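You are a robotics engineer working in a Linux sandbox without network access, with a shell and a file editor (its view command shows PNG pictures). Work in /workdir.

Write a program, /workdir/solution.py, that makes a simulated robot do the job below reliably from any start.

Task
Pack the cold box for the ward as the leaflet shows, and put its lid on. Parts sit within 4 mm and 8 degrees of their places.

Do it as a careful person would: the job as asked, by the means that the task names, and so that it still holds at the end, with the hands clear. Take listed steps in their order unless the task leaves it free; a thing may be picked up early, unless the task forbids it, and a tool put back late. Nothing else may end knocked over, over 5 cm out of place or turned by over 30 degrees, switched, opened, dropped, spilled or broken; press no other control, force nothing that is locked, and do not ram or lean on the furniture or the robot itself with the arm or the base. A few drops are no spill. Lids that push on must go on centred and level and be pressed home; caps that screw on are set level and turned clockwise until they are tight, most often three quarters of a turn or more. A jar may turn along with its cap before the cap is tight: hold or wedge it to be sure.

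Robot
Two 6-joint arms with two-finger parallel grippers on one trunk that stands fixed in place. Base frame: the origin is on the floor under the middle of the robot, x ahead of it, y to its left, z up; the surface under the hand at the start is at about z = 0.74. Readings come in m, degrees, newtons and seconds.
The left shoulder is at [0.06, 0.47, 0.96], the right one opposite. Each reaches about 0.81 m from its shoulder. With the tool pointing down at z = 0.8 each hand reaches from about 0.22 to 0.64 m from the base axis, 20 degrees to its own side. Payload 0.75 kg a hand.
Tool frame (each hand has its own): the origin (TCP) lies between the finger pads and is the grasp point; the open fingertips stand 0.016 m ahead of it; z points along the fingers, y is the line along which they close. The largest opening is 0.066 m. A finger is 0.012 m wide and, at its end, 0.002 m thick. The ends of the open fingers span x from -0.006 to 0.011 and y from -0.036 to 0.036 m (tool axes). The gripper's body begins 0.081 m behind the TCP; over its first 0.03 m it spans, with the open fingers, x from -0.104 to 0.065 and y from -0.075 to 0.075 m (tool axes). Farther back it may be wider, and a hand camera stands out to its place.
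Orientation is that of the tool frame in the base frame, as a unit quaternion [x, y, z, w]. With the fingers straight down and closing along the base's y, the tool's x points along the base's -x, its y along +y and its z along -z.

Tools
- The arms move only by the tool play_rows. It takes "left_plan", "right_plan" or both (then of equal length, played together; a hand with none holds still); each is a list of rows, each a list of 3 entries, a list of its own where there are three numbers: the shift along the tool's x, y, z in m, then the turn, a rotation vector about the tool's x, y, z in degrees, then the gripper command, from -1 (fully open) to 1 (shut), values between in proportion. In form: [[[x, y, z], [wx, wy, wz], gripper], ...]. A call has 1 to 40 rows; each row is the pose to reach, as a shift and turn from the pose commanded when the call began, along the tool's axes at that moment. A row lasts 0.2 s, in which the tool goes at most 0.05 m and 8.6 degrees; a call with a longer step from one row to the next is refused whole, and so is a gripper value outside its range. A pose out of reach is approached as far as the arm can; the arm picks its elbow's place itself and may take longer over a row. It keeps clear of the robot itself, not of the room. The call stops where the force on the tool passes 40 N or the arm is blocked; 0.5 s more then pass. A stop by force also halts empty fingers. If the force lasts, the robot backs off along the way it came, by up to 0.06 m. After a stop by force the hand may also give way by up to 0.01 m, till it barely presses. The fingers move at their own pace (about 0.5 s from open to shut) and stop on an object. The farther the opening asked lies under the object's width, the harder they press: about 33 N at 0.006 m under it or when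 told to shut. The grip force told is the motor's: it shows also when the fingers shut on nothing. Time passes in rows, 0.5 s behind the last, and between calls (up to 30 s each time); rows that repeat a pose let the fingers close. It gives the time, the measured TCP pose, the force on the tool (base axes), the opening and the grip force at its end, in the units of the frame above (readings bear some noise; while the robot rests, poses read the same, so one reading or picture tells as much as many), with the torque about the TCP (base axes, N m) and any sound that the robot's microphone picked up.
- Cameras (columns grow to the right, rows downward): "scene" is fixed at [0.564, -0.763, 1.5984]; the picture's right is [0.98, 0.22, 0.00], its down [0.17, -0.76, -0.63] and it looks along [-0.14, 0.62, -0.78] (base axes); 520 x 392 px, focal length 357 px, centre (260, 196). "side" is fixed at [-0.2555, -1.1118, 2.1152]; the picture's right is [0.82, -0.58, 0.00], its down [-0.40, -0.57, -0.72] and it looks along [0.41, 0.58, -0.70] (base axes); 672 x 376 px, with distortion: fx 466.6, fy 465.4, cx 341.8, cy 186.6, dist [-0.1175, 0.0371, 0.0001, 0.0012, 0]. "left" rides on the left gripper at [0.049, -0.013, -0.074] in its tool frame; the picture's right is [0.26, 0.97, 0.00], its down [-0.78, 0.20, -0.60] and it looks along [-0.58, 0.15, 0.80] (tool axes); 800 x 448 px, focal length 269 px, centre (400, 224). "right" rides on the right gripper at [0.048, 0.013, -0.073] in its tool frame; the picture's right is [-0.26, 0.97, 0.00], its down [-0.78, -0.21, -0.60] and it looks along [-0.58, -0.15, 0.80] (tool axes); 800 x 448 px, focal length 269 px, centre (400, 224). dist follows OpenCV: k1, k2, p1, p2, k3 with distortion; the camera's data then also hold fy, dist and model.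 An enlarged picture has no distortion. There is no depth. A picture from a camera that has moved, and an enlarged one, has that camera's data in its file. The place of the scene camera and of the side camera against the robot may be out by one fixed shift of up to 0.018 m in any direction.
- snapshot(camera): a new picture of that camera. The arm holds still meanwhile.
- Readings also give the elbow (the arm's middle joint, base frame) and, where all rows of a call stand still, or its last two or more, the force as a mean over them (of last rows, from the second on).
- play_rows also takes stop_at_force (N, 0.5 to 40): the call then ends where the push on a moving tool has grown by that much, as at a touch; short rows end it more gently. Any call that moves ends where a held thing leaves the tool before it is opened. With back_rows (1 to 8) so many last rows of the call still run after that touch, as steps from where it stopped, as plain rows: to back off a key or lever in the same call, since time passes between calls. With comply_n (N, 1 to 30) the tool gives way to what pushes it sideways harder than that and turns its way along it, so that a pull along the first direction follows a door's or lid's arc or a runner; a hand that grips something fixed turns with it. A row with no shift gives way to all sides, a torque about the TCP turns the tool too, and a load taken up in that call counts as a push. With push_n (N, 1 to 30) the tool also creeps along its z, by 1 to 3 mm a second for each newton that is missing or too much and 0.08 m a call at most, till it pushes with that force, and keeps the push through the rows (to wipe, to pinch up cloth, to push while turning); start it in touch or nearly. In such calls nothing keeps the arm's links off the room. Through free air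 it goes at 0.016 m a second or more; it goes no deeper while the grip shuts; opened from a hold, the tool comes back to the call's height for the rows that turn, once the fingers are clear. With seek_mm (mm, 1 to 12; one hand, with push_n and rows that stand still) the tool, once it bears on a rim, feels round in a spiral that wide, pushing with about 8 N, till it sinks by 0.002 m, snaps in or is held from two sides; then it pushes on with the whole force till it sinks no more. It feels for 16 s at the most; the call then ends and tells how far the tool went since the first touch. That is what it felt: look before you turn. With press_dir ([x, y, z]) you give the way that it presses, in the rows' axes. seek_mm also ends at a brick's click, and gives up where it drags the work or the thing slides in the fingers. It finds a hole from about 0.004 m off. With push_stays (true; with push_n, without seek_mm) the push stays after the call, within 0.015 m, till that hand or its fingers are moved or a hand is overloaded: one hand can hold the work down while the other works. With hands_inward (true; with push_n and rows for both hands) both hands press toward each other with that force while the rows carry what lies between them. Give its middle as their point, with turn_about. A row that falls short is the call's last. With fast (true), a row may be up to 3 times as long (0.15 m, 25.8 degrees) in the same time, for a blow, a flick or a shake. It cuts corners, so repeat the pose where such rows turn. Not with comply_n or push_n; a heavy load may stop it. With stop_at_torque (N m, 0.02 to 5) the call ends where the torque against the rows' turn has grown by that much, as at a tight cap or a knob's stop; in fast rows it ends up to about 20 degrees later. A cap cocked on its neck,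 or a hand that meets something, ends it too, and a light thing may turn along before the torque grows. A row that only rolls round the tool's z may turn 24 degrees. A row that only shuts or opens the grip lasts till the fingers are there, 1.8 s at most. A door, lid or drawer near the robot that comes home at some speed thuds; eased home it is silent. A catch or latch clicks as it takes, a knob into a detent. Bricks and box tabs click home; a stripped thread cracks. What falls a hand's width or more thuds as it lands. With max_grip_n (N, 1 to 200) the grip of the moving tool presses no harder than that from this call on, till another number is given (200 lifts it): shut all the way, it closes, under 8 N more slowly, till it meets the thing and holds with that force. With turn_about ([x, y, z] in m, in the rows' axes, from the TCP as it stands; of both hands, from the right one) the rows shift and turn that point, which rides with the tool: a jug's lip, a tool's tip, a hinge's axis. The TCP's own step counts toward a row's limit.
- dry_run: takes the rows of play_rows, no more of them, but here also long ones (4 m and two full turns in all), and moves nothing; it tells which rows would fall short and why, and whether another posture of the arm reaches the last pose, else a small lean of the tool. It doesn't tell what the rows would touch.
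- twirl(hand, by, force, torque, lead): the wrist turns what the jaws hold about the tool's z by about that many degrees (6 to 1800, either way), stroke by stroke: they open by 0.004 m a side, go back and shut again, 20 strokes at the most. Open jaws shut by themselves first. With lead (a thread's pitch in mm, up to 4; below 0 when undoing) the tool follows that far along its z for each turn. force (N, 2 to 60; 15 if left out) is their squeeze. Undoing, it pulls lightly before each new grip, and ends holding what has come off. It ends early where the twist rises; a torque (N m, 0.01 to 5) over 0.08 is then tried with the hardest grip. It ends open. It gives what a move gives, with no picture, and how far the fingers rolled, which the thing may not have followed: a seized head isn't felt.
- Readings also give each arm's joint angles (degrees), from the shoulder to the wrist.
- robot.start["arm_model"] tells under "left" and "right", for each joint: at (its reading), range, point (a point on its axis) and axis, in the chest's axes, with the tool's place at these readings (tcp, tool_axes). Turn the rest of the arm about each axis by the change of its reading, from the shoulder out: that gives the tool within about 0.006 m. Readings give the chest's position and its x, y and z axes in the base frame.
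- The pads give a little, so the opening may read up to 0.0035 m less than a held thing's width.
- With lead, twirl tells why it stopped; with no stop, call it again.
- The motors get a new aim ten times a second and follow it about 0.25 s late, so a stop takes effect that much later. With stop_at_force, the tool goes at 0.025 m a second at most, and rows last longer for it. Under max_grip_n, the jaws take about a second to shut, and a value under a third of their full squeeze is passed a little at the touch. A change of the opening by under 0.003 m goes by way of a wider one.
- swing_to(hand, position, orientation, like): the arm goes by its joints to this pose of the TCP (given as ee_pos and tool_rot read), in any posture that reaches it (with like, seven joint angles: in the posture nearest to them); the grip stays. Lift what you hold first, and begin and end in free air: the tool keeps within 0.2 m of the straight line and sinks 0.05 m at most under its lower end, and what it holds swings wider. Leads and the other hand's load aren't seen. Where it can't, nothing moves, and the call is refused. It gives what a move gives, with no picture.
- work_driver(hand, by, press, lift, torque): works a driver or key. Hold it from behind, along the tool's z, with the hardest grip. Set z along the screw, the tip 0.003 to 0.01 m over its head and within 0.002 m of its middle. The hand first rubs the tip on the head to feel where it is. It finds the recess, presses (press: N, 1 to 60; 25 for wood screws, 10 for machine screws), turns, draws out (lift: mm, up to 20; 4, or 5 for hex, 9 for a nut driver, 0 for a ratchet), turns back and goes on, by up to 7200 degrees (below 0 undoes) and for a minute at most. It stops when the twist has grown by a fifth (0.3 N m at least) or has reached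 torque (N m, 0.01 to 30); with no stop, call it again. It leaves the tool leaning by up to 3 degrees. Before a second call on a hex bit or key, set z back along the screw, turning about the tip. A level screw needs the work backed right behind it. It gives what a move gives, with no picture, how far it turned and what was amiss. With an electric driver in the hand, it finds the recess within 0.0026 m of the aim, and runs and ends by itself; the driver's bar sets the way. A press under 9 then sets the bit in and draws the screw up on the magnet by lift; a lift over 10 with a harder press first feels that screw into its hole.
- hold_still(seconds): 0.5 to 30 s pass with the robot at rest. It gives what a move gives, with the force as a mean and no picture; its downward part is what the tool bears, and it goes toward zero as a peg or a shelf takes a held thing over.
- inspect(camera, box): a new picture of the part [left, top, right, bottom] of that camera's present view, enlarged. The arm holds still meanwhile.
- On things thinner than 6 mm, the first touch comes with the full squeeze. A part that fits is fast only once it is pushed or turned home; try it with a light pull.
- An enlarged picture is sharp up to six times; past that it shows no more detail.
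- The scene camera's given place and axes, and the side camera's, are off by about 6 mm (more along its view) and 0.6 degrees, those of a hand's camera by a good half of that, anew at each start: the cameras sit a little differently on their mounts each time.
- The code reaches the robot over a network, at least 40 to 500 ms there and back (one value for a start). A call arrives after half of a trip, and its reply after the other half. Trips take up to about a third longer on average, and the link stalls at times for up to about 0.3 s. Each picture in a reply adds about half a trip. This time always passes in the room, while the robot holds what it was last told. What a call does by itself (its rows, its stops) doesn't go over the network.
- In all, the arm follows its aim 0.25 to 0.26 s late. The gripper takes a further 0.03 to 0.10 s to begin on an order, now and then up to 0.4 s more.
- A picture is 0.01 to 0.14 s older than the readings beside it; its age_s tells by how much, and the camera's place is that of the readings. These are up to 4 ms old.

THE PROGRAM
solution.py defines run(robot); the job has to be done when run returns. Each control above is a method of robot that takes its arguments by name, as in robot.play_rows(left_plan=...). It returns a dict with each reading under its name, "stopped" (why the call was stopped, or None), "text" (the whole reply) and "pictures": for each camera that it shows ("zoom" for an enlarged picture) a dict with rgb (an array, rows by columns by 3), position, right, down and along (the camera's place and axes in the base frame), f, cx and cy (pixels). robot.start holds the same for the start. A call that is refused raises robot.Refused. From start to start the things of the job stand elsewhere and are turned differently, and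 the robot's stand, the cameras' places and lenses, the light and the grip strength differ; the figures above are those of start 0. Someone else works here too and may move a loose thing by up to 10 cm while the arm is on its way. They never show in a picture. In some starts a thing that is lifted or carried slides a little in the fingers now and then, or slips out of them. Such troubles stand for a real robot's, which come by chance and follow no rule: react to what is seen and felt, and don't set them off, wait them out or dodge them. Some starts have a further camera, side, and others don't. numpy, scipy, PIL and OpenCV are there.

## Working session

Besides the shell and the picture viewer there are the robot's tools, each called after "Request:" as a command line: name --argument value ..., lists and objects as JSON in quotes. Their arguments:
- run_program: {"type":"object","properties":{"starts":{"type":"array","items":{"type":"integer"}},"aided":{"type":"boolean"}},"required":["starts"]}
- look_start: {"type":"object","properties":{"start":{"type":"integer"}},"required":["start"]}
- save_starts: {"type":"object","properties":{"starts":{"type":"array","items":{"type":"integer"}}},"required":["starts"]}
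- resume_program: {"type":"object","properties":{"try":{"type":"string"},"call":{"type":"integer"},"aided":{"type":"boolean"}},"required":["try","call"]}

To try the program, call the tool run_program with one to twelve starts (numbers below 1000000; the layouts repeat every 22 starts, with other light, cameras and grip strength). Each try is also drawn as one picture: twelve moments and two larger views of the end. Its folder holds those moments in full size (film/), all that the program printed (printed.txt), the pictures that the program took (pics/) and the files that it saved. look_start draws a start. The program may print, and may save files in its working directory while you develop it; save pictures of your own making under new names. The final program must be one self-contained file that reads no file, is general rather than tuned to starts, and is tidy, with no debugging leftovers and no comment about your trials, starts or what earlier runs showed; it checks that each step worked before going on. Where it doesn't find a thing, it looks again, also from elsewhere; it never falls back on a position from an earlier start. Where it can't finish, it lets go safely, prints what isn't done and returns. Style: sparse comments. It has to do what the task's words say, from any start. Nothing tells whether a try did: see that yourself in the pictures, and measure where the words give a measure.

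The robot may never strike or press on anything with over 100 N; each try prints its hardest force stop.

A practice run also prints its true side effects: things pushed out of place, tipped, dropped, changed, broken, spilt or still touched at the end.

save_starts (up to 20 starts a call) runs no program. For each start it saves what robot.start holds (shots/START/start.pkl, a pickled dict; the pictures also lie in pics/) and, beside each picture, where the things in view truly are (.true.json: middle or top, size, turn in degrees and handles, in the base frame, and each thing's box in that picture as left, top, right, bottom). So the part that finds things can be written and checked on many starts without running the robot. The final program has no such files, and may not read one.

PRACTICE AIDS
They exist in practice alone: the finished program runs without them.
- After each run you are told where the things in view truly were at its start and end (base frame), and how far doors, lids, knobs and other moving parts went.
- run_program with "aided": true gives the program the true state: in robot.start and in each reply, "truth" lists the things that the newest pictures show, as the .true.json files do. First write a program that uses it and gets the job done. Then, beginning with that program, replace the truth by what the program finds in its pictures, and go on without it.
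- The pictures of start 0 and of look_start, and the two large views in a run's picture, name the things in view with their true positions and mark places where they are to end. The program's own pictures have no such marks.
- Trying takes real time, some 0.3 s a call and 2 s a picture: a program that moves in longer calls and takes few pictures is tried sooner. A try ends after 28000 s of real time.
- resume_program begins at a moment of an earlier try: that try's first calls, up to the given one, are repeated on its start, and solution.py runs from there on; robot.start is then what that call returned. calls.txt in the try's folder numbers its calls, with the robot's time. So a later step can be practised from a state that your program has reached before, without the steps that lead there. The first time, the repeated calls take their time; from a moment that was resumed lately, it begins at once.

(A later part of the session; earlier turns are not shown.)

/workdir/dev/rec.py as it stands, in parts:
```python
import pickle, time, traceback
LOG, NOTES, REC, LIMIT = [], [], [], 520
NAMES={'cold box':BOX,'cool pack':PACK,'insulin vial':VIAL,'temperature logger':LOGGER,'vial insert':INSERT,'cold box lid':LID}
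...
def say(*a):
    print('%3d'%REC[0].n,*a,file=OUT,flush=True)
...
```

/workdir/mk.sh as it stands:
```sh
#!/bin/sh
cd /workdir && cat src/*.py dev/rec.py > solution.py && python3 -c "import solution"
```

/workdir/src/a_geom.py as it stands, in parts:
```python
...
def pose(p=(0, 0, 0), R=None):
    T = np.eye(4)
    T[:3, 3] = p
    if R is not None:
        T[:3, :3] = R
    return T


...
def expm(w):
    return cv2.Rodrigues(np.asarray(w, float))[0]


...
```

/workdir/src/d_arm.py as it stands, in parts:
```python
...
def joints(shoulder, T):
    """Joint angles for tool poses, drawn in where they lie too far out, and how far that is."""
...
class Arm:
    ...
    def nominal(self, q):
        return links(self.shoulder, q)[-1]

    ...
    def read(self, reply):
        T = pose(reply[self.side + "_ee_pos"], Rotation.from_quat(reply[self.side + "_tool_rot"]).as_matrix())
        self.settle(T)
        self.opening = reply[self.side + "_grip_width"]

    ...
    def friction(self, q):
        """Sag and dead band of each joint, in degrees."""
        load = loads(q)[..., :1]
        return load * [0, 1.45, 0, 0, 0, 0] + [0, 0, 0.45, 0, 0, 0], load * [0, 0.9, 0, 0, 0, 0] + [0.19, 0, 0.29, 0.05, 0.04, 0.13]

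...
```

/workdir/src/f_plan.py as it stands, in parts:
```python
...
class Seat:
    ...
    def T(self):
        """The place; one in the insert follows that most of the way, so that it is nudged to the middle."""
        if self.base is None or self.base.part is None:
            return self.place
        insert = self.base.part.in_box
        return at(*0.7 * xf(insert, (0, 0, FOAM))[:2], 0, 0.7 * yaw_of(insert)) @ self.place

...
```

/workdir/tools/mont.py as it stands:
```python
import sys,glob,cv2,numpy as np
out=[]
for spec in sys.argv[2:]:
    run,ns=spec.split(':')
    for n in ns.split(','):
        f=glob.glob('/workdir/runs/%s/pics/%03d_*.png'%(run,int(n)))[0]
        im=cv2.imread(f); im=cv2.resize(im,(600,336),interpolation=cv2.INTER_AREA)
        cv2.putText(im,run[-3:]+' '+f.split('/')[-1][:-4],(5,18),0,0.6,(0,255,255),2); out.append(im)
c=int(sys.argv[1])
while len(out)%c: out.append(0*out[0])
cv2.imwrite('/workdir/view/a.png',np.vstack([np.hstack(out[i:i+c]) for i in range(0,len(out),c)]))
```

View /workdir/view/a.png

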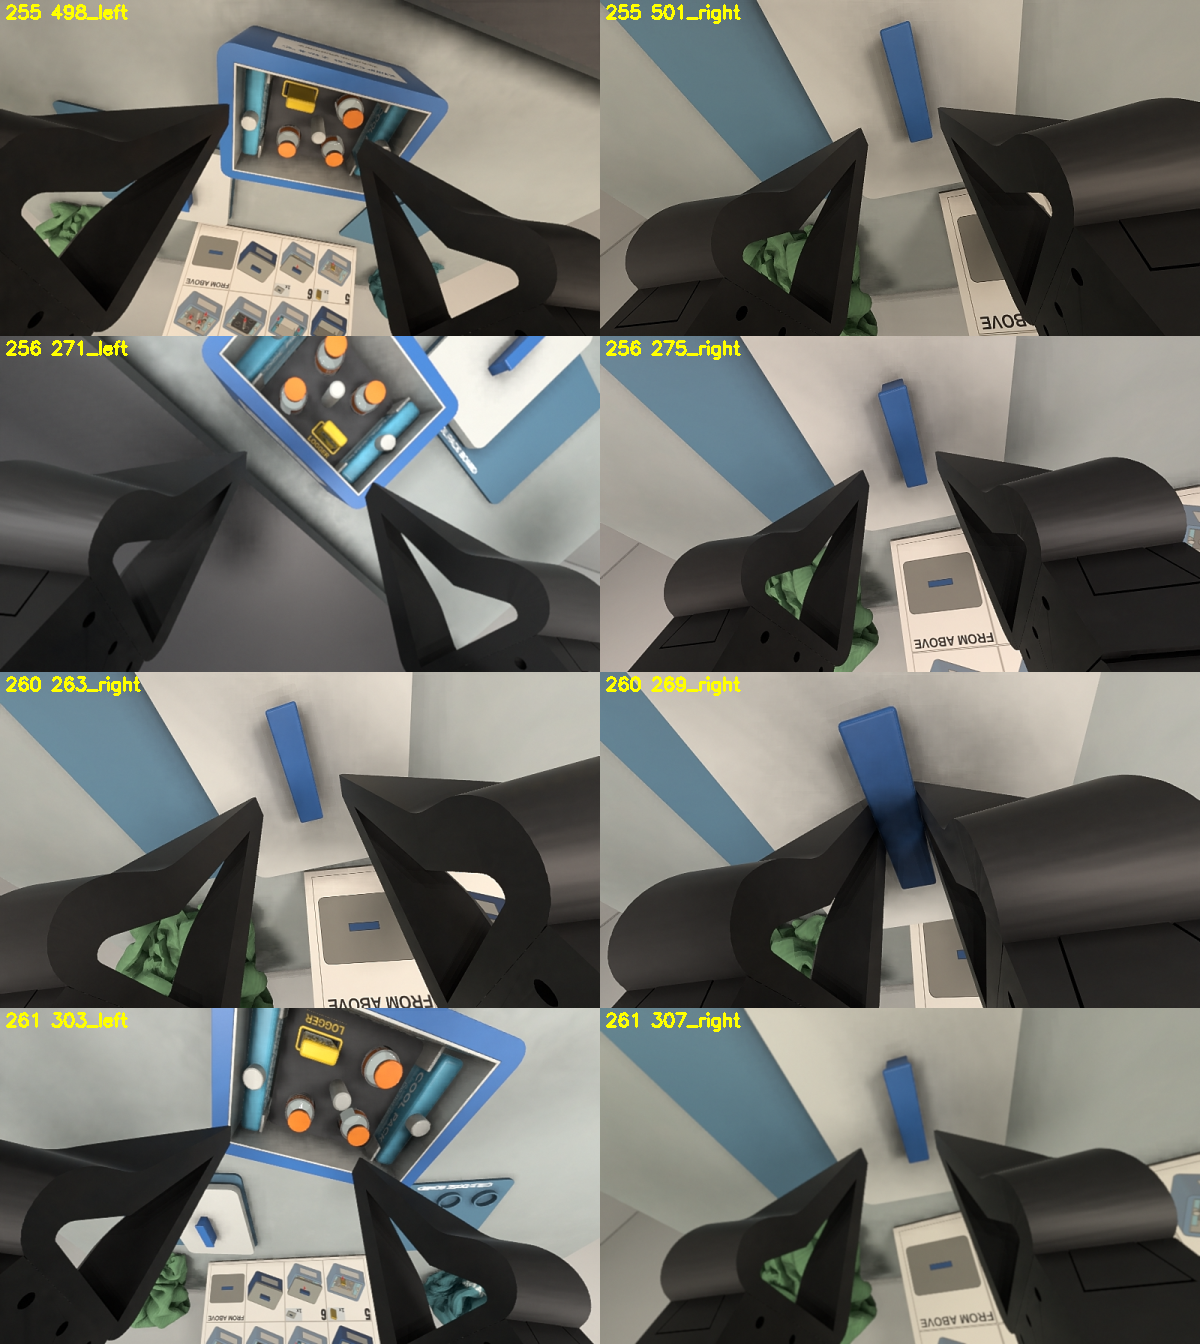

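```bash
cd /workdir && python3 tools/mont.py 3 025_start260:261 025_start255:177,185,190,191,195,197,204,212,226,235,243,249,251,259,272,294,304
```

```text
(no output)
```

View /workdir/view/a.png

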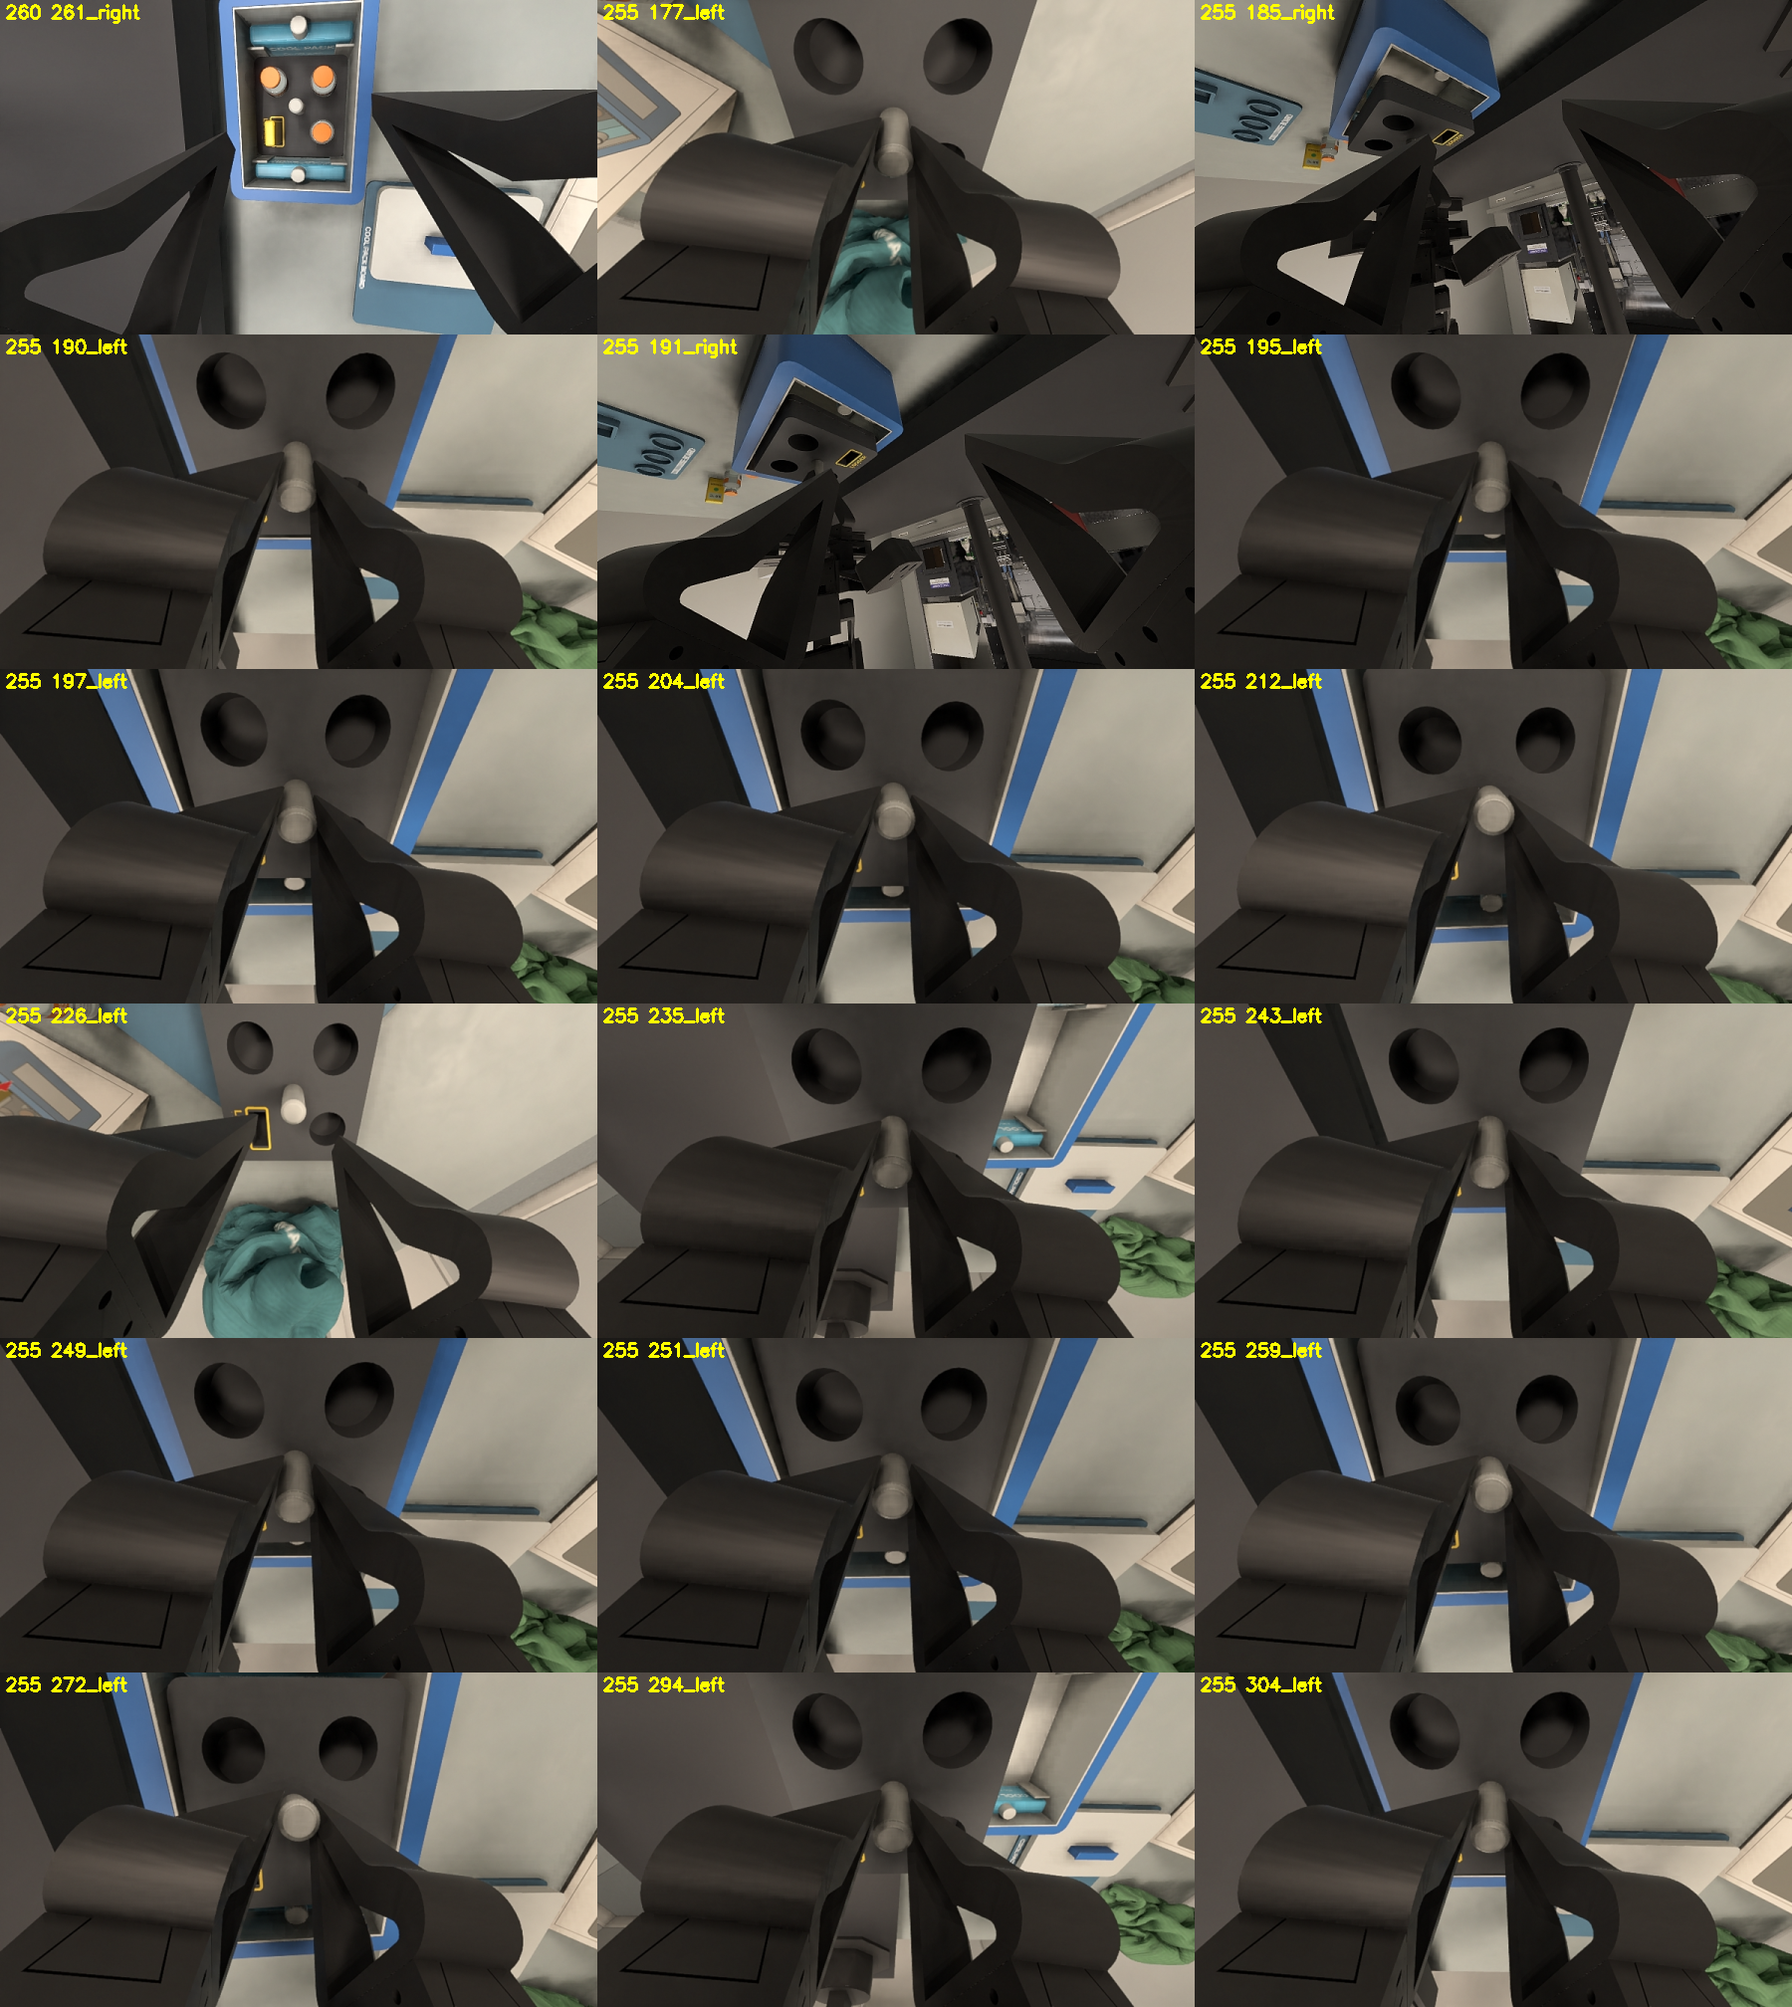

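```bash
cd /workdir && sed -i 's/LIMIT = \[\], \[\], \[\], 520/LIMIT = [], [], [], 620/' dev/rec.py && ./mk.sh
```

```text
(no output)
```

Request:
run_program --starts '[255,263,277,137]' --aided true

```text
start 255: the program ran to its end; ended at 503 s after 322 calls; force stops 0; side effects: none; picture: runs/026_start255/film.png
truly, at the start (base frame, m): cold box middle [0.525, 0.05, 0.79], turned -90.0 degrees; vial insert middle [0.593, 0.36, 0.782], turned 36.0 degrees; insulin vial middle [0.348, 0.304, 0.769], turned -174.0 degrees; insulin vial middle [0.373, 0.102, 0.769], turned 173.0 degrees; insulin vial middle [0.625, 0.197, 0.775], turned -165.0 degrees; temperature logger middle [0.38, 0.043, 0.77], turned -15.0 degrees; cool pack middle [0.461, -0.313, 0.783], turned 123.0 degrees; cool pack middle [0.56, -0.397, 0.777], turned 79.0 degrees; cold box lid middle [0.53, -0.169, 0.769], turned 0.0 degrees; cool pack board middle [0.525, -0.225, 0.743], turned -90.0 degrees; cold dose board middle [0.528, 0.287, 0.749], turned -98.0 degrees
truly, at the end (base frame, m): cold box middle [0.309, 0.013, 0.79], turned -88.0 degrees; vial insert middle [0.309, 0.013, 0.792], turned -88.0 degrees; insulin vial middle [0.337, 0.044, 0.793], turned 42.0 degrees; insulin vial middle [0.278, 0.041, 0.793], turned -146.0 degrees; insulin vial middle [0.339, -0.016, 0.793], turned -173.0 degrees; cool pack middle [0.305, 0.092, 0.793], turned -87.0 degrees; cool pack middle [0.314, -0.064, 0.793], turned 92.0 degrees; cold box lid middle [0.31, 0.014, 0.855], turned 92.0 degrees; cold dose board middle [0.528, 0.287, 0.749], turned -98.0 degrees; cool pack board middle [0.525, -0.225, 0.743], turned -90.0 degrees
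The cold box is packed and closed.
calls 322 t 503 cpu 59

start 263: the program ran to its end; ended at 474 s after 273 calls; force stops 0; side effects: none; picture: runs/026_start263/film.png
truly, at the start (base frame, m): cold box middle [0.435, 0.118, 0.79], turned 173.0 degrees; vial insert middle [0.558, 0.481, 0.779], turned 10.0 degrees; insulin vial middle [0.365, 0.448, 0.769], turned -173.0 degrees; insulin vial middle [0.586, 0.038, 0.769], turned 61.0 degrees; insulin vial middle [0.604, 0.132, 0.769], turned -153.0 degrees; temperature logger middle [0.615, 0.187, 0.77], turned -75.0 degrees; cool pack middle [0.57, -0.437, 0.777], turned -131.0 degrees; cool pack middle [0.6, -0.258, 0.783], turned -173.0 degrees; cold box lid middle [0.546, -0.082, 0.769], turned -175.0 degrees; cool pack board middle [0.517, -0.165, 0.743], turned -91.0 degrees; cold dose board middle [0.541, 0.334, 0.749], turned -92.0 degrees
truly, at the end (base frame, m): cold box middle [0.328, 0.052, 0.79], turned -158.0 degrees; vial insert middle [0.329, 0.052, 0.792], turned -158.0 degrees; insulin vial middle [0.346, 0.092, 0.793], turned 124.0 degrees; insulin vial middle [0.369, 0.035, 0.793], turned -49.0 degrees; insulin vial middle [0.314, 0.013, 0.793], turned 128.0 degrees; temperature logger middle [0.291, 0.07, 0.794], turned -158.0 degrees; cool pack middle [0.256, 0.025, 0.793], turned -158.0 degrees; cool pack middle [0.401, 0.083, 0.793], turned -158.0 degrees; cold box lid middle [0.328, 0.051, 0.855], turned -158.0 degrees; cold dose board middle [0.541, 0.334, 0.749], turned -92.0 degrees
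The cold box is packed and closed.
calls 273 t 474 cpu 44

start 277: the program ran to its end; ended at 450 s after 269 calls; force stops 0; side effects: none; picture: runs/026_start277/film.png
truly, at the start (base frame, m): cold box middle [0.525, 0.05, 0.79], turned -90.0 degrees; vial insert middle [0.593, 0.36, 0.782], turned 36.0 degrees; insulin vial middle [0.348, 0.304, 0.769], turned -174.0 degrees; insulin vial middle [0.373, 0.102, 0.769], turned 173.0 degrees; insulin vial middle [0.625, 0.197, 0.775], turned -165.0 degrees; temperature logger middle [0.38, 0.043, 0.77], turned -15.0 degrees; cool pack middle [0.461, -0.313, 0.783], turned 123.0 degrees; cool pack middle [0.56, -0.397, 0.777], turned 79.0 degrees; cold box lid middle [0.53, -0.169, 0.769], turned 0.0 degrees; cool pack board middle [0.525, -0.225, 0.743], turned -90.0 degrees
truly, at the end (base frame, m): cold box middle [0.308, 0.012, 0.79], turned -89.0 degrees; vial insert middle [0.307, 0.013, 0.792], turned -89.0 degrees; insulin vial middle [0.336, 0.044, 0.793], turned -144.0 degrees; insulin vial middle [0.276, 0.042, 0.793], turned -147.0 degrees; insulin vial middle [0.337, -0.018, 0.793], turned -158.0 degrees; temperature logger middle [0.277, -0.017, 0.794], turned 91.0 degrees; cool pack middle [0.31, 0.092, 0.793], turned -89.0 degrees; cool pack middle [0.311, -0.065, 0.793], turned 91.0 degrees; cold box lid middle [0.307, 0.013, 0.855], turned 91.0 degrees; cold dose board middle [0.528, 0.287, 0.749], turned -98.0 degrees; cool pack board middle [0.525, -0.225, 0.743], turned -90.0 degrees
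The cold box is packed and closed.
calls 269 t 450 cpu 53

start 137: the program ran to its end; ended at 574 s after 310 calls; force stops 0; side effects: none; picture: runs/026_start137/film.png
truly, at the start (base frame, m): cold box middle [0.575, 0.1, 0.79], turned -95.0 degrees; vial insert middle [0.642, 0.45, 0.781], turned 32.0 degrees; insulin vial middle [0.422, 0.382, 0.755], turned 88.0 degrees; insulin vial middle [0.433, 0.49, 0.769], turned -143.0 degrees; insulin vial middle [0.432, 0.115, 0.769], turned 126.0 degrees; temperature logger middle [0.446, 0.028, 0.77], turned 154.0 degrees; cool pack middle [0.634, -0.302, 0.783], turned 2.0 degrees; cool pack middle [0.54, -0.379, 0.777], turned -49.0 degrees; cold box lid middle [0.58, -0.119, 0.769], turned 0.0 degrees; cool pack board middle [0.575, -0.175, 0.743], turned -90.0 degrees; cold dose board middle [0.579, 0.336, 0.749], turned -88.0 degrees
truly, at the end (base frame, m): cold box middle [0.315, 0.009, 0.79], turned -94.0 degrees; vial insert middle [0.315, 0.009, 0.792], turned -93.0 degrees; insulin vial middle [0.343, -0.022, 0.793], turned -9.0 degrees; insulin vial middle [0.347, 0.036, 0.793], turned 39.0 degrees; insulin vial middle [0.286, 0.041, 0.793], turned 145.0 degrees; temperature logger middle [0.284, -0.018, 0.794], turned 87.0 degrees; cool pack middle [0.319, 0.088, 0.793], turned 86.0 degrees; cool pack middle [0.309, -0.068, 0.793], turned 86.0 degrees; cold box lid middle [0.314, 0.008, 0.855], turned 86.0 degrees; cold dose board middle [0.579, 0.336, 0.749], turned -88.0 degrees
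The cold box is packed and closed.
calls 310 t 574 cpu 62
```

```bash
cd /workdir && for s in 255 137; do echo == $s; awk '/MOVE vial insert/{f=1} /MOVE vial [lr]/{if(f)exit} f' runs/026_start$s/debug.txt | grep -v "part " | cut -c1-170 | head -75; done
```

```text
== 255
123 MOVE vial insert left at [0.598 0.354 0.782] a23 p0 c0.1  t=235
129   grasp err [-1.0 0.2 -2.7 mm 0.3 -0.2 -0.4 deg]
132    load 250 0.95 [0.4 0.6 -0.5 mm 0.4 -0.0 0.1 deg] open 14.8
134    load 225 0.86 [0.0 -0.0 -0.0 mm -0.1 -0.1 -0.1 deg] open 14.8
134    box 147 1.00 [-1.1 -2.3 -1.9 mm -0.7 0.1 -0.1 deg]
137    load 231 0.88 [-0.0 -0.0 0.0 mm -0.0 0.0 -0.0 deg] open 14.8
139    watch 92 0.65 138 0.93 [3.3 -0.3 110.2 mm 0.0 -0.4 -0.3 deg] corr [ 0.3 -0.  -1.4]
139    align [3.3 -0.3 94.2 mm 0.0 -0.4 -0.3 deg] 3.7 TRUE centre in box [  2.  -0. 145.] yaw 0 tilt 0
141    load 234 0.89 [-0.0 -0.0 0.0 mm -0.0 -0.0 -0.0 deg] open 14.8
142    watch 93 0.65 159 0.95 [-0.5 0.1 105.5 mm -0.1 -0.0 -0.2 deg] corr [-0.8 -0.3 -0. ]
142    align [-0.5 0.1 89.5 mm -0.1 -0.0 -0.2 deg] 0.8 TRUE centre in box [  0.   0. 141.] yaw 0 tilt 0
144    load 254 0.97 [-0.0 -0.0 0.0 mm -0.0 0.0 -0.0 deg] open 14.8
144    box 26 1.00 [-0.1 0.6 -0.4 mm 0.0 0.1 0.1 deg]
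145    watch 89 0.66 149 0.93 [1.2 1.6 90.5 mm -0.0 -0.0 -0.2 deg] corr [ 0.6  0.4 -0.1]
145    enter [1.2 1.6 74.5 mm -0.0 -0.0 -0.2 deg] 2.2 TRUE centre in box [  1.   2. 126.] yaw 0 tilt 0
147    load 259 0.98 [-0.0 0.1 -0.1 mm 0.2 0.0 0.0 deg] open 14.8
147    box 58 1.00 [0.4 0.8 -0.0 mm 0.0 -0.1 0.1 deg]
147    align [1.5 1.6 62.1 mm 0.5 0.0 -0.1 deg] 2.3 TRUE centre in box [  2.   2. 114.] yaw 0 tilt 0
149    load 222 0.84 [-0.0 -0.2 0.2 mm -0.4 0.0 -0.0 deg] open 14.8
149    box 56 1.00 [0.2 -0.1 0.1 mm -0.0 -0.0 0.0 deg]
149    align [0.3 -1.6 58.1 mm -0.5 0.0 -0.1 deg] 1.8 TRUE centre in box [  1.  -1. 110.] yaw 0 tilt 0
151    load 191 0.73 [0.0 0.1 -0.1 mm 0.2 -0.1 -0.0 deg] open 14.8
151    box 95 1.00 [0.1 0.5 -0.1 mm 0.3 0.1 0.1 deg]
151    enter [-0.6 -0.1 41.9 mm -0.3 -0.1 -0.2 deg] 0.9 TRUE centre in box [ 0.  0. 93.] yaw 0 tilt 0
152    home [-1.2 0.8 29.9 mm -0.2 -0.0 0.1 deg] 1.5 
153    home [-0.3 1.2 18.8 mm -0.2 -0.0 0.1 deg] 1.3 
154    home [-1.0 1.3 5.5 mm -0.1 -0.1 0.2 deg] 1.9 
155    home [-0.5 1.2 -0.1 mm -0.2 -0.0 0.2 deg] 1.6 
159    box 162 1.00 [0.5 -0.7 -0.4 mm -0.1 0.0 -0.1 deg]
159  SEATED vial insert True [-0.8 -0.5 52.6] err 1.1 mm 0.3 deg TRUE centre in box [ 0.  0. 52.] yaw 0 tilt 0
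== 137
120 MOVE vial insert left at [0.635 0.455 0.78 ] a0 p7 c0.2  t=251
125   grasp err [-0.2 0.8 -0.3 mm 0.1 -0.3 -0.2 deg]
128    load 227 0.99 [-0.1 0.5 0.3 mm 0.1 0.0 0.0 deg] open 14.8
130    load 208 0.90 [-0.0 0.0 -0.0 mm 0.0 0.0 -0.0 deg] open 14.8
130    box 138 0.99 [4.1 2.3 -1.5 mm -0.4 0.1 0.1 deg]
133    load 230 1.00 [0.0 -0.1 0.0 mm -0.1 -0.0 -0.0 deg] open 14.8
135    watch 135 0.79 128 0.90 [2.3 4.5 106.9 mm -0.1 -0.1 0.1 deg] corr [ 2.2  1.9 -2.7]
135    align [2.3 4.5 90.9 mm -0.1 -0.1 0.1 deg] 5.1 TRUE centre in box [  2.   5. 141.] yaw 1 tilt 0
137    load 228 0.99 [0.0 -0.0 0.0 mm -0.0 -0.0 0.0 deg] open 14.8
138    watch 135 0.80 134 0.89 [-1.0 3.5 106.4 mm 0.3 -0.0 0.0 deg] corr [-1.1  1.6 -0.5]
138    align [-1.0 3.5 90.4 mm 0.3 -0.0 0.0 deg] 3.7 TRUE centre in box [ -0.   3. 142.] yaw 1 tilt 0
140    load 207 0.90 [0.0 -0.0 0.0 mm -0.0 -0.0 -0.0 deg] open 14.8
141    watch 138 0.82 139 0.91 [0.8 0.5 109.6 mm 0.0 -0.5 0.1 deg] corr [ 0.4  0.  -0.1]
141    align [0.8 0.5 93.6 mm 0.0 -0.5 0.1 deg] 1.1 TRUE centre in box [  1.   0. 145.] yaw 1 tilt 0
143    load 227 0.99 [-0.1 -0.0 0.0 mm -0.0 0.1 -0.1 deg] open 14.8
143    box 17 1.00 [-0.2 0.3 -0.4 mm -0.0 -0.0 -0.1 deg]
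144    watch 108 0.76 122 0.92 [0.1 -0.9 88.4 mm 0.1 0.2 0.1 deg] corr [ 0.   0.  -0.1]
144    enter [0.1 -0.9 72.4 mm 0.1 0.2 0.1 deg] 1.0 TRUE centre in box [  1.  -1. 124.] yaw 1 tilt 0
146    load 226 0.99 [-0.0 -0.2 0.1 mm -0.4 -0.0 -0.2 deg] open 14.8
146    box 50 1.00 [0.3 0.1 0.1 mm 0.0 -0.0 -0.0 deg]
146    align [0.6 -1.4 59.7 mm -0.4 0.1 -0.1 deg] 1.8 TRUE centre in box [  1.  -2. 111.] yaw 1 tilt 0
148    load 162 0.71 [0.0 0.1 -0.0 mm 0.2 0.0 0.1 deg] open 14.8
148    box 88 1.00 [0.1 0.1 -0.5 mm -0.1 -0.1 -0.1 deg]
148    enter [-0.1 0.8 39.9 mm 0.4 0.1 0.2 deg] 1.0 TRUE centre in box [ 1.  0. 91.] yaw 1 tilt 0
149    home [-0.5 0.3 25.0 mm 0.2 0.1 0.1 deg] 0.7 
150    home [-0.7 0.1 10.6 mm 0.2 -0.0 0.1 deg] 0.9 
151    home [0.8 0.7 4.7 mm 0.3 -0.5 -0.3 deg] 1.5 
152    home [0.4 0.6 0.6 mm 0.2 -0.3 -0.1 deg] 1.0 
156    box 140 1.00 [0.3 0.1 0.5 mm -0.0 0.1 0.1 deg]
156  SEATED vial insert True [ 0.2  1.4 52.4] err 1.3 mm 0.5 deg TRUE centre in box [ 1.  1. 52.] yaw 0 tilt 0
```

```bash
cd /workdir && cat tools/dbg.py | head -40; cat tools/sim.py | head -70; cat runs/025_start255/pics/195_left.json; ls shots | head -50 | tr '\n' ' '
```

```text
import sys,glob,pickle,json,os
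sys.path.insert(0,'/workdir/tools')
exec(''.join(open(f).read() for f in sorted(glob.glob('/workdir/src/*.py'))))
np.set_printoptions(precision=4,suppress=True,linewidth=170)
def draw(view,items,scale=1,others=(),crop=None):
    im=cv2.resize(view.rgb[...,::-1].astype('u1'),None,fx=scale,fy=scale,interpolation=cv2.INTER_CUBIC)
    for shape,T in items:
        P,t,n,w=measure(view,shape,T,3,others); uv=view.project(xf(T,P)); r=np.abs((n*(t-uv)).sum(1))
        for q,ww,rr in zip((uv+.5)*scale-.5,w,r):
            cv2.circle(im,(int(q[0]*16),int(q[1]*16)),14,(0,255,0) if ww>0 and rr<1.3 else (0,0,255),-1,cv2.LINE_AA,4)
    if crop: im=im[crop[1]*scale:crop[3]*scale,crop[0]*scale:crop[2]*scale]
    return im
def tile(ims,cols,out='/workdir/view/a.png',scale=1):
    ims=[cv2.resize(i,None,fx=scale,fy=scale,interpolation=cv2.INTER_AREA) if scale!=1 else i for i in ims]
    h=max(i.shape[0] for i in ims);w=max(i.shape[1] for i in ims); S=np.zeros(((len(ims)+cols-1)//cols*h,cols*w,3),np.uint8)
    for k,i in enumerate(ims): S[k//cols*h:k//cols*h+i.shape[0],k%cols*w:k%cols*w+i.shape[1]]=i
    cv2.imwrite(out,S)
def logpics(run): return [e for e in pickle.load(open(glob.glob(f'/workdir/runs/{run}*/log.pkl')[0],'rb')) if e['kind']=='pic']
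def vrect(view,T,ra,rb,res,grid=.005,ax=(0,1)):
    from rect import rect
    p={'rgb':view.rgb.astype('u1'),'f':view.f,'cx':view.c[0]+.5,'cy':view.c[1]+.5,'position':view.eye,'right':view.T[:3,0],'down':view.T[:3,1],'along':view.T[:3,2]}
    return rect(p,T[:3,3],T[:3,ax[0]],T[:3,ax[1]],ra,rb,res,grid)
def tcp(s,h): return pose(s[h+'_ee_pos'],Rotation.from_quat(s[h+'_tool_rot']).as_matrix())
def shapefit(make,x0,data,sig,rounds=(5,3,3,3),info=None):
    """alternate pose fits and shape updates; data: list of [view,T]"""
    x=np.array(x0,float); info=spread(.02,.02,5,5) if info is None else info
    for reach in rounds:
        sh=make(x); Js=[];rs=[]
        for i,(v,T) in enumerate(data):
            F=fit([v],sh,T,info,reaches=(reach,)); T=F.T; data[i][1]=T
            solids=moved(T,sh.solids,-.0006); rows=[]
            pert=[make(x+1e-5*np.eye(len(x))[k]) for k in range(len(x))]
            for ie,e in enumerate(sh.edges):
                P,uv,n=e.samples(v,T,3); ok=v.sees(xf(T,P),solids)
                if not ok.any(): continue
                P,uv,n=P[ok],uv[ok],n[ok]; r,sc=find_steps(v,e,uv,n,reach)
                W=xf(T,P); G=np.hstack([n*v.f,-(n*(uv-v.c)).sum(1,keepdims=True)])@v.T[:3,:3].T/v.depth(W)[:,None]
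                J=np.hstack([G,np.cross(W-xf(T,sh.centre),G)])
                if e.normal is None: order=cv2.convexHull(v.project(xf(T,e.points)).astype('f4'),returnPoints=False).ravel()
                else: order=np.arange(len(e.points))
"""planner only, on true layouts"""
import time
exec(open('/workdir/tools/dbg.py').read())
def layout(s):
    seen={}
    for f in glob.glob(f'shots/{s}/pics/*.true.json')+glob.glob(f'shots/{s+22}/pics/*.true.json'):
        d=json.load(open(f)); d=d if isinstance(d,list) else d.get('things',d)
        for t in d:
            if not any(u['name']==t['name'] and norm(np.subtract(u['centre'],t['centre']))<.02 for u in seen.values()): seen[len(seen)]=t
    class R: start=pickle.load(open(f'shots/{s}/start.pkl','rb'))
    arms=[Arm(R,h) for h in('left','right')]; S=Scene(arms); S.bare[:]=1; S.bare[CELLS[...,0]<.19]=-1
    for t in seen.values():
        k=NAMES.get(t['name'])
        if k:
            if t['tilt']>45: T=at(*t['centre'][:2],t['foot_top_z'][0] if k is not VIAL else TABLE,t['yaw']+(90 if k is VIAL and s!=16 else -90 if k is VIAL else 0))@k.rests[1]
            else: T=at(*t['centre'],t['yaw'])@pose((0,0,-k.height/2))
            S.parts.append(Part(k,T))
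        elif 'board' in t['name']:
            Q=xf(inv(at(*t['centre'],t['yaw'])),CELLS); S.bare[(abs(Q[...,0])<t['size'][0]/2)&(abs(Q[...,1])<t['size'][1]/2)]=-1
    S.box=S.of(BOX)[0]
    for a in arms: a.q=a.home
    return S
def say(m): 
    k=m.part.kind; G=m.part.T@k.grasps[m.index]
    return '%s%s p%d c%.1f%s'%(k.name.split()[-1],m.arm.side[0].upper(),k.pitches[m.index[1]],m.cost,'' if m.target is None else '>(%.2f,%.2f%s)'%(*m.target[:2,3],' lying' if tilt_of(m.target)>45 else ''))
if __name__=='__main__':
  for s in map(int,sys.argv[1:]):
    S=layout(s); t=time.time(); P=Planner(S); out=[]
    if s==int(sys.argv[1]): print([(x.kind.name,int(np.isfinite(x.ease).sum()),round(x.ease.min(),2)) for x in P.seats],time.time()-t)
    plan=P.box_plan()
    if plan:
        m,way=plan; P.box_goal=m.target; P.reserved=[Part(BOX,T) for T in drag_path(S.box.T,m.target)]
        for p in way:
            a=P.aside(p)
            if a is None: out.append('CANNOT '+p.kind.name); continue
            out.append('aside '+say(a)); p.T=a.target
        out.append(say(m)+' yaw %.0f>%.0f'%(yaw_of(S.box.T),yaw_of(m.target))); S.box.T=m.target; P.reserved=[]; P.box_goal=None
    for k in(PACK,INSERT,VIAL,LOGGER,LID):
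        for n in range(k.count+3):
            if not P.free(k) or not [p for p in S.of(k) if p.seat is None]: break
            m=P.choose(k); out.append(say(m))
            if not np.isfinite(m.cost): out.append('FAIL'); break
            if m.target is not None: m.part.T=m.target
            else:
                seat=min(P.free(k),key=lambda x:x.costs(m.arm,S.box.T)[m.index]); seat.part=m.part; m.part.seat=seat; m.part.in_box=seat.T; m.part.T=S.box.T@seat.T
    print(s,'n=%d %.0fs'%(len(S.parts),time.time()-t),' | '.join(out),flush=True)
{"position": [0.313, 0.0609, 0.9514], "right": [0.9989, -0.0328, 0.0324], "down": [-0.0452, -0.8347, 0.5488], "along": [0.009, -0.5497, -0.8353], "f": 268.8, "cx": 400.0, "cy": 224.0, "age_s": 0.046}0 1 10 11 12 13 14 15 16 17 18 19 2 20 21 22 23 24 25 26 27 28 29 3 30 31 32 33 34 35 36 37 38 39 4 5 6 7 8 9 
```

```bash
cd /workdir && cat > tools/replay.py <<'EOF'
"""replay.py RUN START_PKL_RUN [stop_pic]: feeds a clean run's pictures to the dev build"""
import sys,glob,json,pickle,os
import numpy as np,cv2
run,donor=sys.argv[1:3]; stop=int(sys.argv[3]) if len(sys.argv)>3 else 9999
os.makedirs('/workdir/exp/replay',exist_ok=True); os.chdir('/workdir/exp/replay')
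src=''.join(open(f).read() for f in sorted(glob.glob('/workdir/src/*.py')))+open('/workdir/dev/rec.py').read()
RUN=run
exec(src)
def load(f):
    p=json.load(open(f[:-4]+'.json')); p['rgb']=cv2.imread(f)[...,::-1].copy(); return p
class Fake:
    class Refused(Exception): pass
    def __init__(s):
        s.start=pickle.load(open('/workdir/runs/%s/log.pkl'%donor,'rb'))[0]['reply'] if not donor.isdigit() else pickle.load(open('/workdir/shots/%s/start.pkl'%donor,'rb'))
        s.start.pop('truth',None)
        s.start['pictures']={h:load('/workdir/runs/%s/pics/000_%s.png'%(RUN,h)) for h in('left','right')}
        s.files=[f for f in sorted(glob.glob('/workdir/runs/%s/pics/*.png'%RUN)) if '/000_' not in f]
        s.state=dict(s.start); s.state['pictures']={}; s.width=0.0
    def play_rows(s,left_plan=None,right_plan=None,**o):
        side='left' if left_plan else 'right'; rows=left_plan or right_plan; arm=REC[1].arms[side=='right']
        d,w,g=rows[-1]; T=arm.aim@pose(d,expm(np.radians(w)))
        qo=joints(arm.shoulder,T)[0]; sag,band=arm.friction(qo); q=qo+sag
        q=np.where(np.abs(q-arm.q)<band,arm.q,q-band*np.sign(q-arm.q)); T=arm.nominal(q)
        s.state[side+'_ee_pos']=T[:3,3]; s.state[side+'_tool_rot']=Rotation.from_matrix(T[:3,:3]).as_quat()
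        s.state[side+'_grip_width']=(1-g)*.033 if g<1 else LAST[0].width-.001
        s.state[side+'_finger_force']=30; s.state['stopped']=None; s.state['text']=''
        return dict(s.state)
    def snapshot(s,camera):
        f=s.files.pop(0); n=int(os.path.basename(f)[:3])
        if n>stop or camera not in f: raise RuntimeError('out of step at '+f)
        say('PIC',os.path.basename(f))
        return {'pictures':{camera:load(f)}}
LAST=[None]; D0=DEBUG
def DEBUG(what,*a):
    if what=='move': LAST[0]=a[0]
    D0(what,*a)
run(Fake())
EOF
python3 tools/replay.py 025_start255 026_start255 320; awk '/MOVE vial insert/{f=1} f' exp/replay/debug.txt | grep -v "part " | cut -c1-150 | head -120
```

```text
", line 2167, in call
  File "/workdir/tools/replay.py", line 30, in snapshot
    if n>stop or camera not in f: raise RuntimeError('out of step at '+f)
                                  ^^^^^^^^^^^^^^^^^^^^^^^^^^^^^^^^^^^^^^^
RuntimeError: out of step at /workdir/runs/025_start255/pics/322_left.png

calls 279 t 0 cpu 66
139 MOVE vial insert left at [0.599 0.353 0.783] a23 p0 c0.1  t=0
141 PIC 170_left.png
144   grasp err [-0.2 0.3 -0.0 mm -0.0 -0.0 -0.0 deg]
146 PIC 177_left.png
147    load 237 0.94 [1.1 -0.2 0.3 mm -0.3 -0.0 -0.1 deg] open 14.8
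148 PIC 179_left.png
149    load 214 0.85 [0.0 0.0 -0.0 mm -0.1 -0.1 -0.1 deg] open 14.8
149    box 145 1.00 [-3.1 -3.6 -2.1 mm -0.8 0.4 0.0 deg]
151 PIC 182_left.png
152    load 221 0.87 [0.0 -0.0 0.0 mm -0.1 -0.0 -0.0 deg] open 14.8
153 PIC 185_right.png
154    watch 97 0.66 134 0.91 [2.4 1.6 109.5 mm -0.1 -0.4 -0.4 deg] corr [-0.5 -0.2 -1.5]
154    align [2.4 1.6 93.5 mm -0.1 -0.4 -0.4 deg] 3.4 
155 PIC 187_left.png
156    load 224 0.88 [0.0 0.0 0.0 mm 0.0 -0.0 -0.0 deg] open 14.8
156 PIC 188_right.png
157    watch 98 0.68 149 0.89 [-0.7 -0.1 106.8 mm -0.2 0.0 -0.4 deg] corr [-0.5 -0.6  0.5]
157    align [-0.7 -0.1 90.8 mm -0.2 0.0 -0.4 deg] 1.3 
158 PIC 190_left.png
159    load 247 0.97 [-0.0 0.0 0.0 mm 0.0 0.0 -0.0 deg] open 14.8
159    box 36 1.00 [-0.3 0.4 -0.2 mm 0.0 -0.0 0.1 deg]
159 PIC 191_right.png
160    watch 84 0.63 170 0.93 [3.0 -0.8 89.4 mm -0.1 -0.4 0.1 deg] corr [-0.1  0.4 -0. ]
160    enter [3.0 -0.8 73.4 mm -0.1 -0.4 0.1 deg] 3.1 
161 PIC 193_left.png
162    load 249 0.98 [-0.0 -0.0 -0.1 mm -0.0 0.1 -0.0 deg] open 14.8
162    box 56 1.00 [-0.0 0.5 0.4 mm 0.1 0.0 0.0 deg]
162    align [2.2 -1.5 61.0 mm -0.2 -0.3 0.0 deg] 2.6 
163 PIC 195_left.png
164    load 245 0.96 [-0.1 -0.2 0.1 mm -0.4 0.1 -0.0 deg] open 14.8
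164    box 56 1.00 [0.3 -0.2 -0.1 mm 0.0 -0.0 0.0 deg]
164    align [1.3 -0.6 60.1 mm -0.4 -0.2 -0.1 deg] 1.6 
165 PIC 197_left.png
166    load 174 0.71 [5.5 -0.3 0.5 mm -0.3 -6.7 -0.5 deg] open 14.8
166    box 103 1.00 [0.2 0.4 -0.5 mm 0.2 -0.0 -0.0 deg]
166    enter [2.2 1.4 46.6 mm -0.4 -6.1 -0.1 deg] 3.0 
169 PIC 201_left.png
170    load 236 0.97 [0.2 0.0 -0.0 mm 0.1 -0.2 0.0 deg] open 14.8
170    box 64 1.00 [-0.1 0.1 -0.1 mm 0.0 0.1 -0.0 deg]
170    align [1.9 -0.5 63.5 mm 0.1 -0.8 0.1 deg] 2.2 
171 PIC 204_left.png
172    load 165 0.69 [4.8 -0.4 0.4 mm -0.5 -5.6 0.0 deg] open 14.8
172    box 103 1.00 [0.1 0.5 -0.0 mm 0.2 0.0 0.0 deg]
172    enter [7.5 0.7 48.7 mm -0.4 -6.0 -0.1 deg] 7.9 
175 PIC 208_left.png
176    load 206 0.87 [0.1 -0.5 0.4 mm -0.3 0.2 0.0 deg] open 14.8
176    box 66 1.00 [0.3 0.0 0.1 mm -0.0 -0.0 -0.1 deg]
176    align [2.2 -1.0 59.6 mm -0.3 -0.2 0.1 deg] 2.5 
177 PIC 210_left.png
178    load 234 0.97 [0.2 -0.3 -0.5 mm -0.6 -0.5 0.0 deg] open 14.8
178    box 65 1.00 [-0.1 -0.2 -0.3 mm -0.0 0.0 -0.0 deg]
178    align [0.8 -0.9 60.1 mm -0.7 -0.4 0.0 deg] 1.3 
179 PIC 212_left.png
180    load 162 0.67 [4.4 -0.5 0.6 mm -0.7 -5.5 0.6 deg] open 14.8
180    box 115 1.00 [0.1 0.4 -0.2 mm -0.1 0.1 0.1 deg]
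180    enter [2.6 -0.7 48.5 mm -0.7 -5.1 0.3 deg] 3.3 
185 PIC 219_left.png
186    load 234 0.98 [0.1 -0.6 -0.1 mm -0.7 -0.2 0.0 deg] open 14.8
188   down [-5.9 5.8 -10.0 mm -0.0 -0.0 0.0 deg]
191 MOVE vial insert left at [0.59  0.354 0.775] a23 p0 c0.1  t=0
192 PIC 226_left.png
195   grasp err [0.1 -0.1 -0.0 mm 0.0 0.0 0.0 deg]
197 PIC 233_left.png
198    load 240 0.97 [2.9 -0.8 2.4 mm -0.4 -0.1 0.2 deg] open 14.8
199 PIC 235_left.png
200    load 211 0.85 [0.0 0.0 -0.0 mm -0.1 -0.1 -0.1 deg] open 14.8
200    box 147 0.99 [-0.9 -2.0 -0.4 mm -0.5 -0.2 -0.2 deg]
202 PIC 238_left.png
203    load 216 0.87 [-0.0 0.0 0.0 mm -0.0 0.0 -0.0 deg] open 14.8
204 PIC 241_right.png
205    watch 75 0.58 125 0.92 [5.0 1.9 109.9 mm 0.3 -0.6 -0.2 deg] corr [ 0.5  0.7 -1. ]
205    align [4.4 1.1 94.9 mm 0.3 -0.5 -0.2 deg] 4.9 
206 PIC 243_left.png
207    load 217 0.87 [0.0 0.0 0.0 mm -0.0 -0.0 -0.0 deg] open 14.8
207 PIC 244_right.png
208    watch 74 0.57 141 0.87 [0.5 -0.0 104.2 mm -0.2 -0.1 -0.2 deg] corr [-0.1  0.3 -0.5]
208    align [0.5 -0.4 88.7 mm -0.1 0.0 -0.2 deg] 0.9 
209 PIC 246_left.png
210    load 239 0.96 [0.0 0.0 0.0 mm 0.0 -0.0 -0.0 deg] open 14.8
210    box 44 1.00 [0.1 1.0 1.4 mm 0.4 -0.2 0.0 deg]
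210 PIC 247_right.png
211    watch 74 0.65 131 0.80 [-1.7 -1.2 87.7 mm -0.7 0.3 -0.2 deg] corr [-1.1 -0.3  0.2]
211    enter [-1.7 -1.2 71.7 mm -0.7 0.3 -0.2 deg] 2.3 
212 PIC 249_left.png
213    load 241 0.97 [-0.0 0.0 -0.0 mm 0.0 0.0 -0.0 deg] open 14.8
213    box 58 1.00 [-0.7 -0.1 0.0 mm 0.0 0.2 0.1 deg]
213    align [0.3 0.8 63.0 mm -0.2 -0.4 -0.2 deg] 1.2 
214 PIC 251_left.png
215    load 166 0.68 [5.3 -0.2 0.6 mm -0.5 -6.8 -0.1 deg] open 14.8
215    box 102 0.98 [0.4 0.6 -0.4 mm 0.2 0.0 0.1 deg]
215    enter [2.5 -0.6 46.6 mm -0.7 -6.5 -0.0 deg] 3.1 
218 PIC 255_left.png
219    load 224 0.93 [0.5 0.0 -0.0 mm 0.4 -0.3 0.1 deg] open 14.8
219    box 63 1.00 [0.0 -0.3 0.2 mm -0.0 0.0 -0.1 deg]
219    align [3.6 -0.5 62.4 mm 0.1 -0.9 -0.0 deg] 3.7 
220 PIC 257_left.png
221    load 220 0.91 [0.3 -0.2 -0.2 mm -0.4 -0.6 0.0 deg] open 14.8
221    box 64 1.00 [-0.2 -0.1 -0.0 mm 0.0 0.0 -0.0 deg]
221    align [1.0 -0.3 59.7 mm -0.3 -0.7 -0.0 deg] 1.1 
222 PIC 259_left.png
223    load 166 0.68 [5.3 -0.9 0.9 mm -1.3 -7.0 0.2 deg] open 14.8
223    box 110 1.00 [0.3 0.6 -0.4 mm 0.0 -0.0 0.0 deg]
223    enter [2.7 -0.3 47.3 mm -0.8 -6.4 0.3 deg] 3.4 
226 PIC 264_left.png
227    load 229 0.95 [0.3 -0.4 -0.1 mm -0.5 -0.4 0.1 deg] open 14.8
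227    box 66 1.00 [-0.2 0.0 0.1 mm -0.0 0.1 -0.1 deg]
227    align [2.3 -1.3 60.5 mm -0.6 -0.8 -0.1 deg] 2.8 
228 PIC 266_left.png
229    load 229 0.96 [0.1 -0.1 0.0 mm -0.1 -0.1 -0.0 deg] open 14.8
229    box 65 1.00 [-0.1 -0.4 0.1 mm -0.0 0.0 -0.0 deg]
229    align [1.9 -1.0 60.5 mm -0.2 -0.2 -0.2 deg] 2.4 
230 PIC 268_left.png
231    load 231 0.96 [0.0 0.0 0.1 mm 0.0 -0.0 -0.0 deg] open 14.8
231    box 66 1.00 [0.1 0.1 -0.2 mm -0.0 -0.0 -0.0 deg]
231    align [3.3 -0.3 62.4 mm -0.0 -0.6 -0.2 deg] 3.5 
232 PIC 270_left.png
233    load 230 0.96 [0.0 -0.0 0.0 mm -0.0 -0.0 -0.0 deg] open 14.8
233    box 65 1.00 [-0.3 -0.1 0.2 mm 0.0 0.0 0.0 deg]
233    align [3.2 -0.1 63.7 mm 0.1 -0.7 -0.0 deg] 3.3 
234 PIC 272_left.png
```

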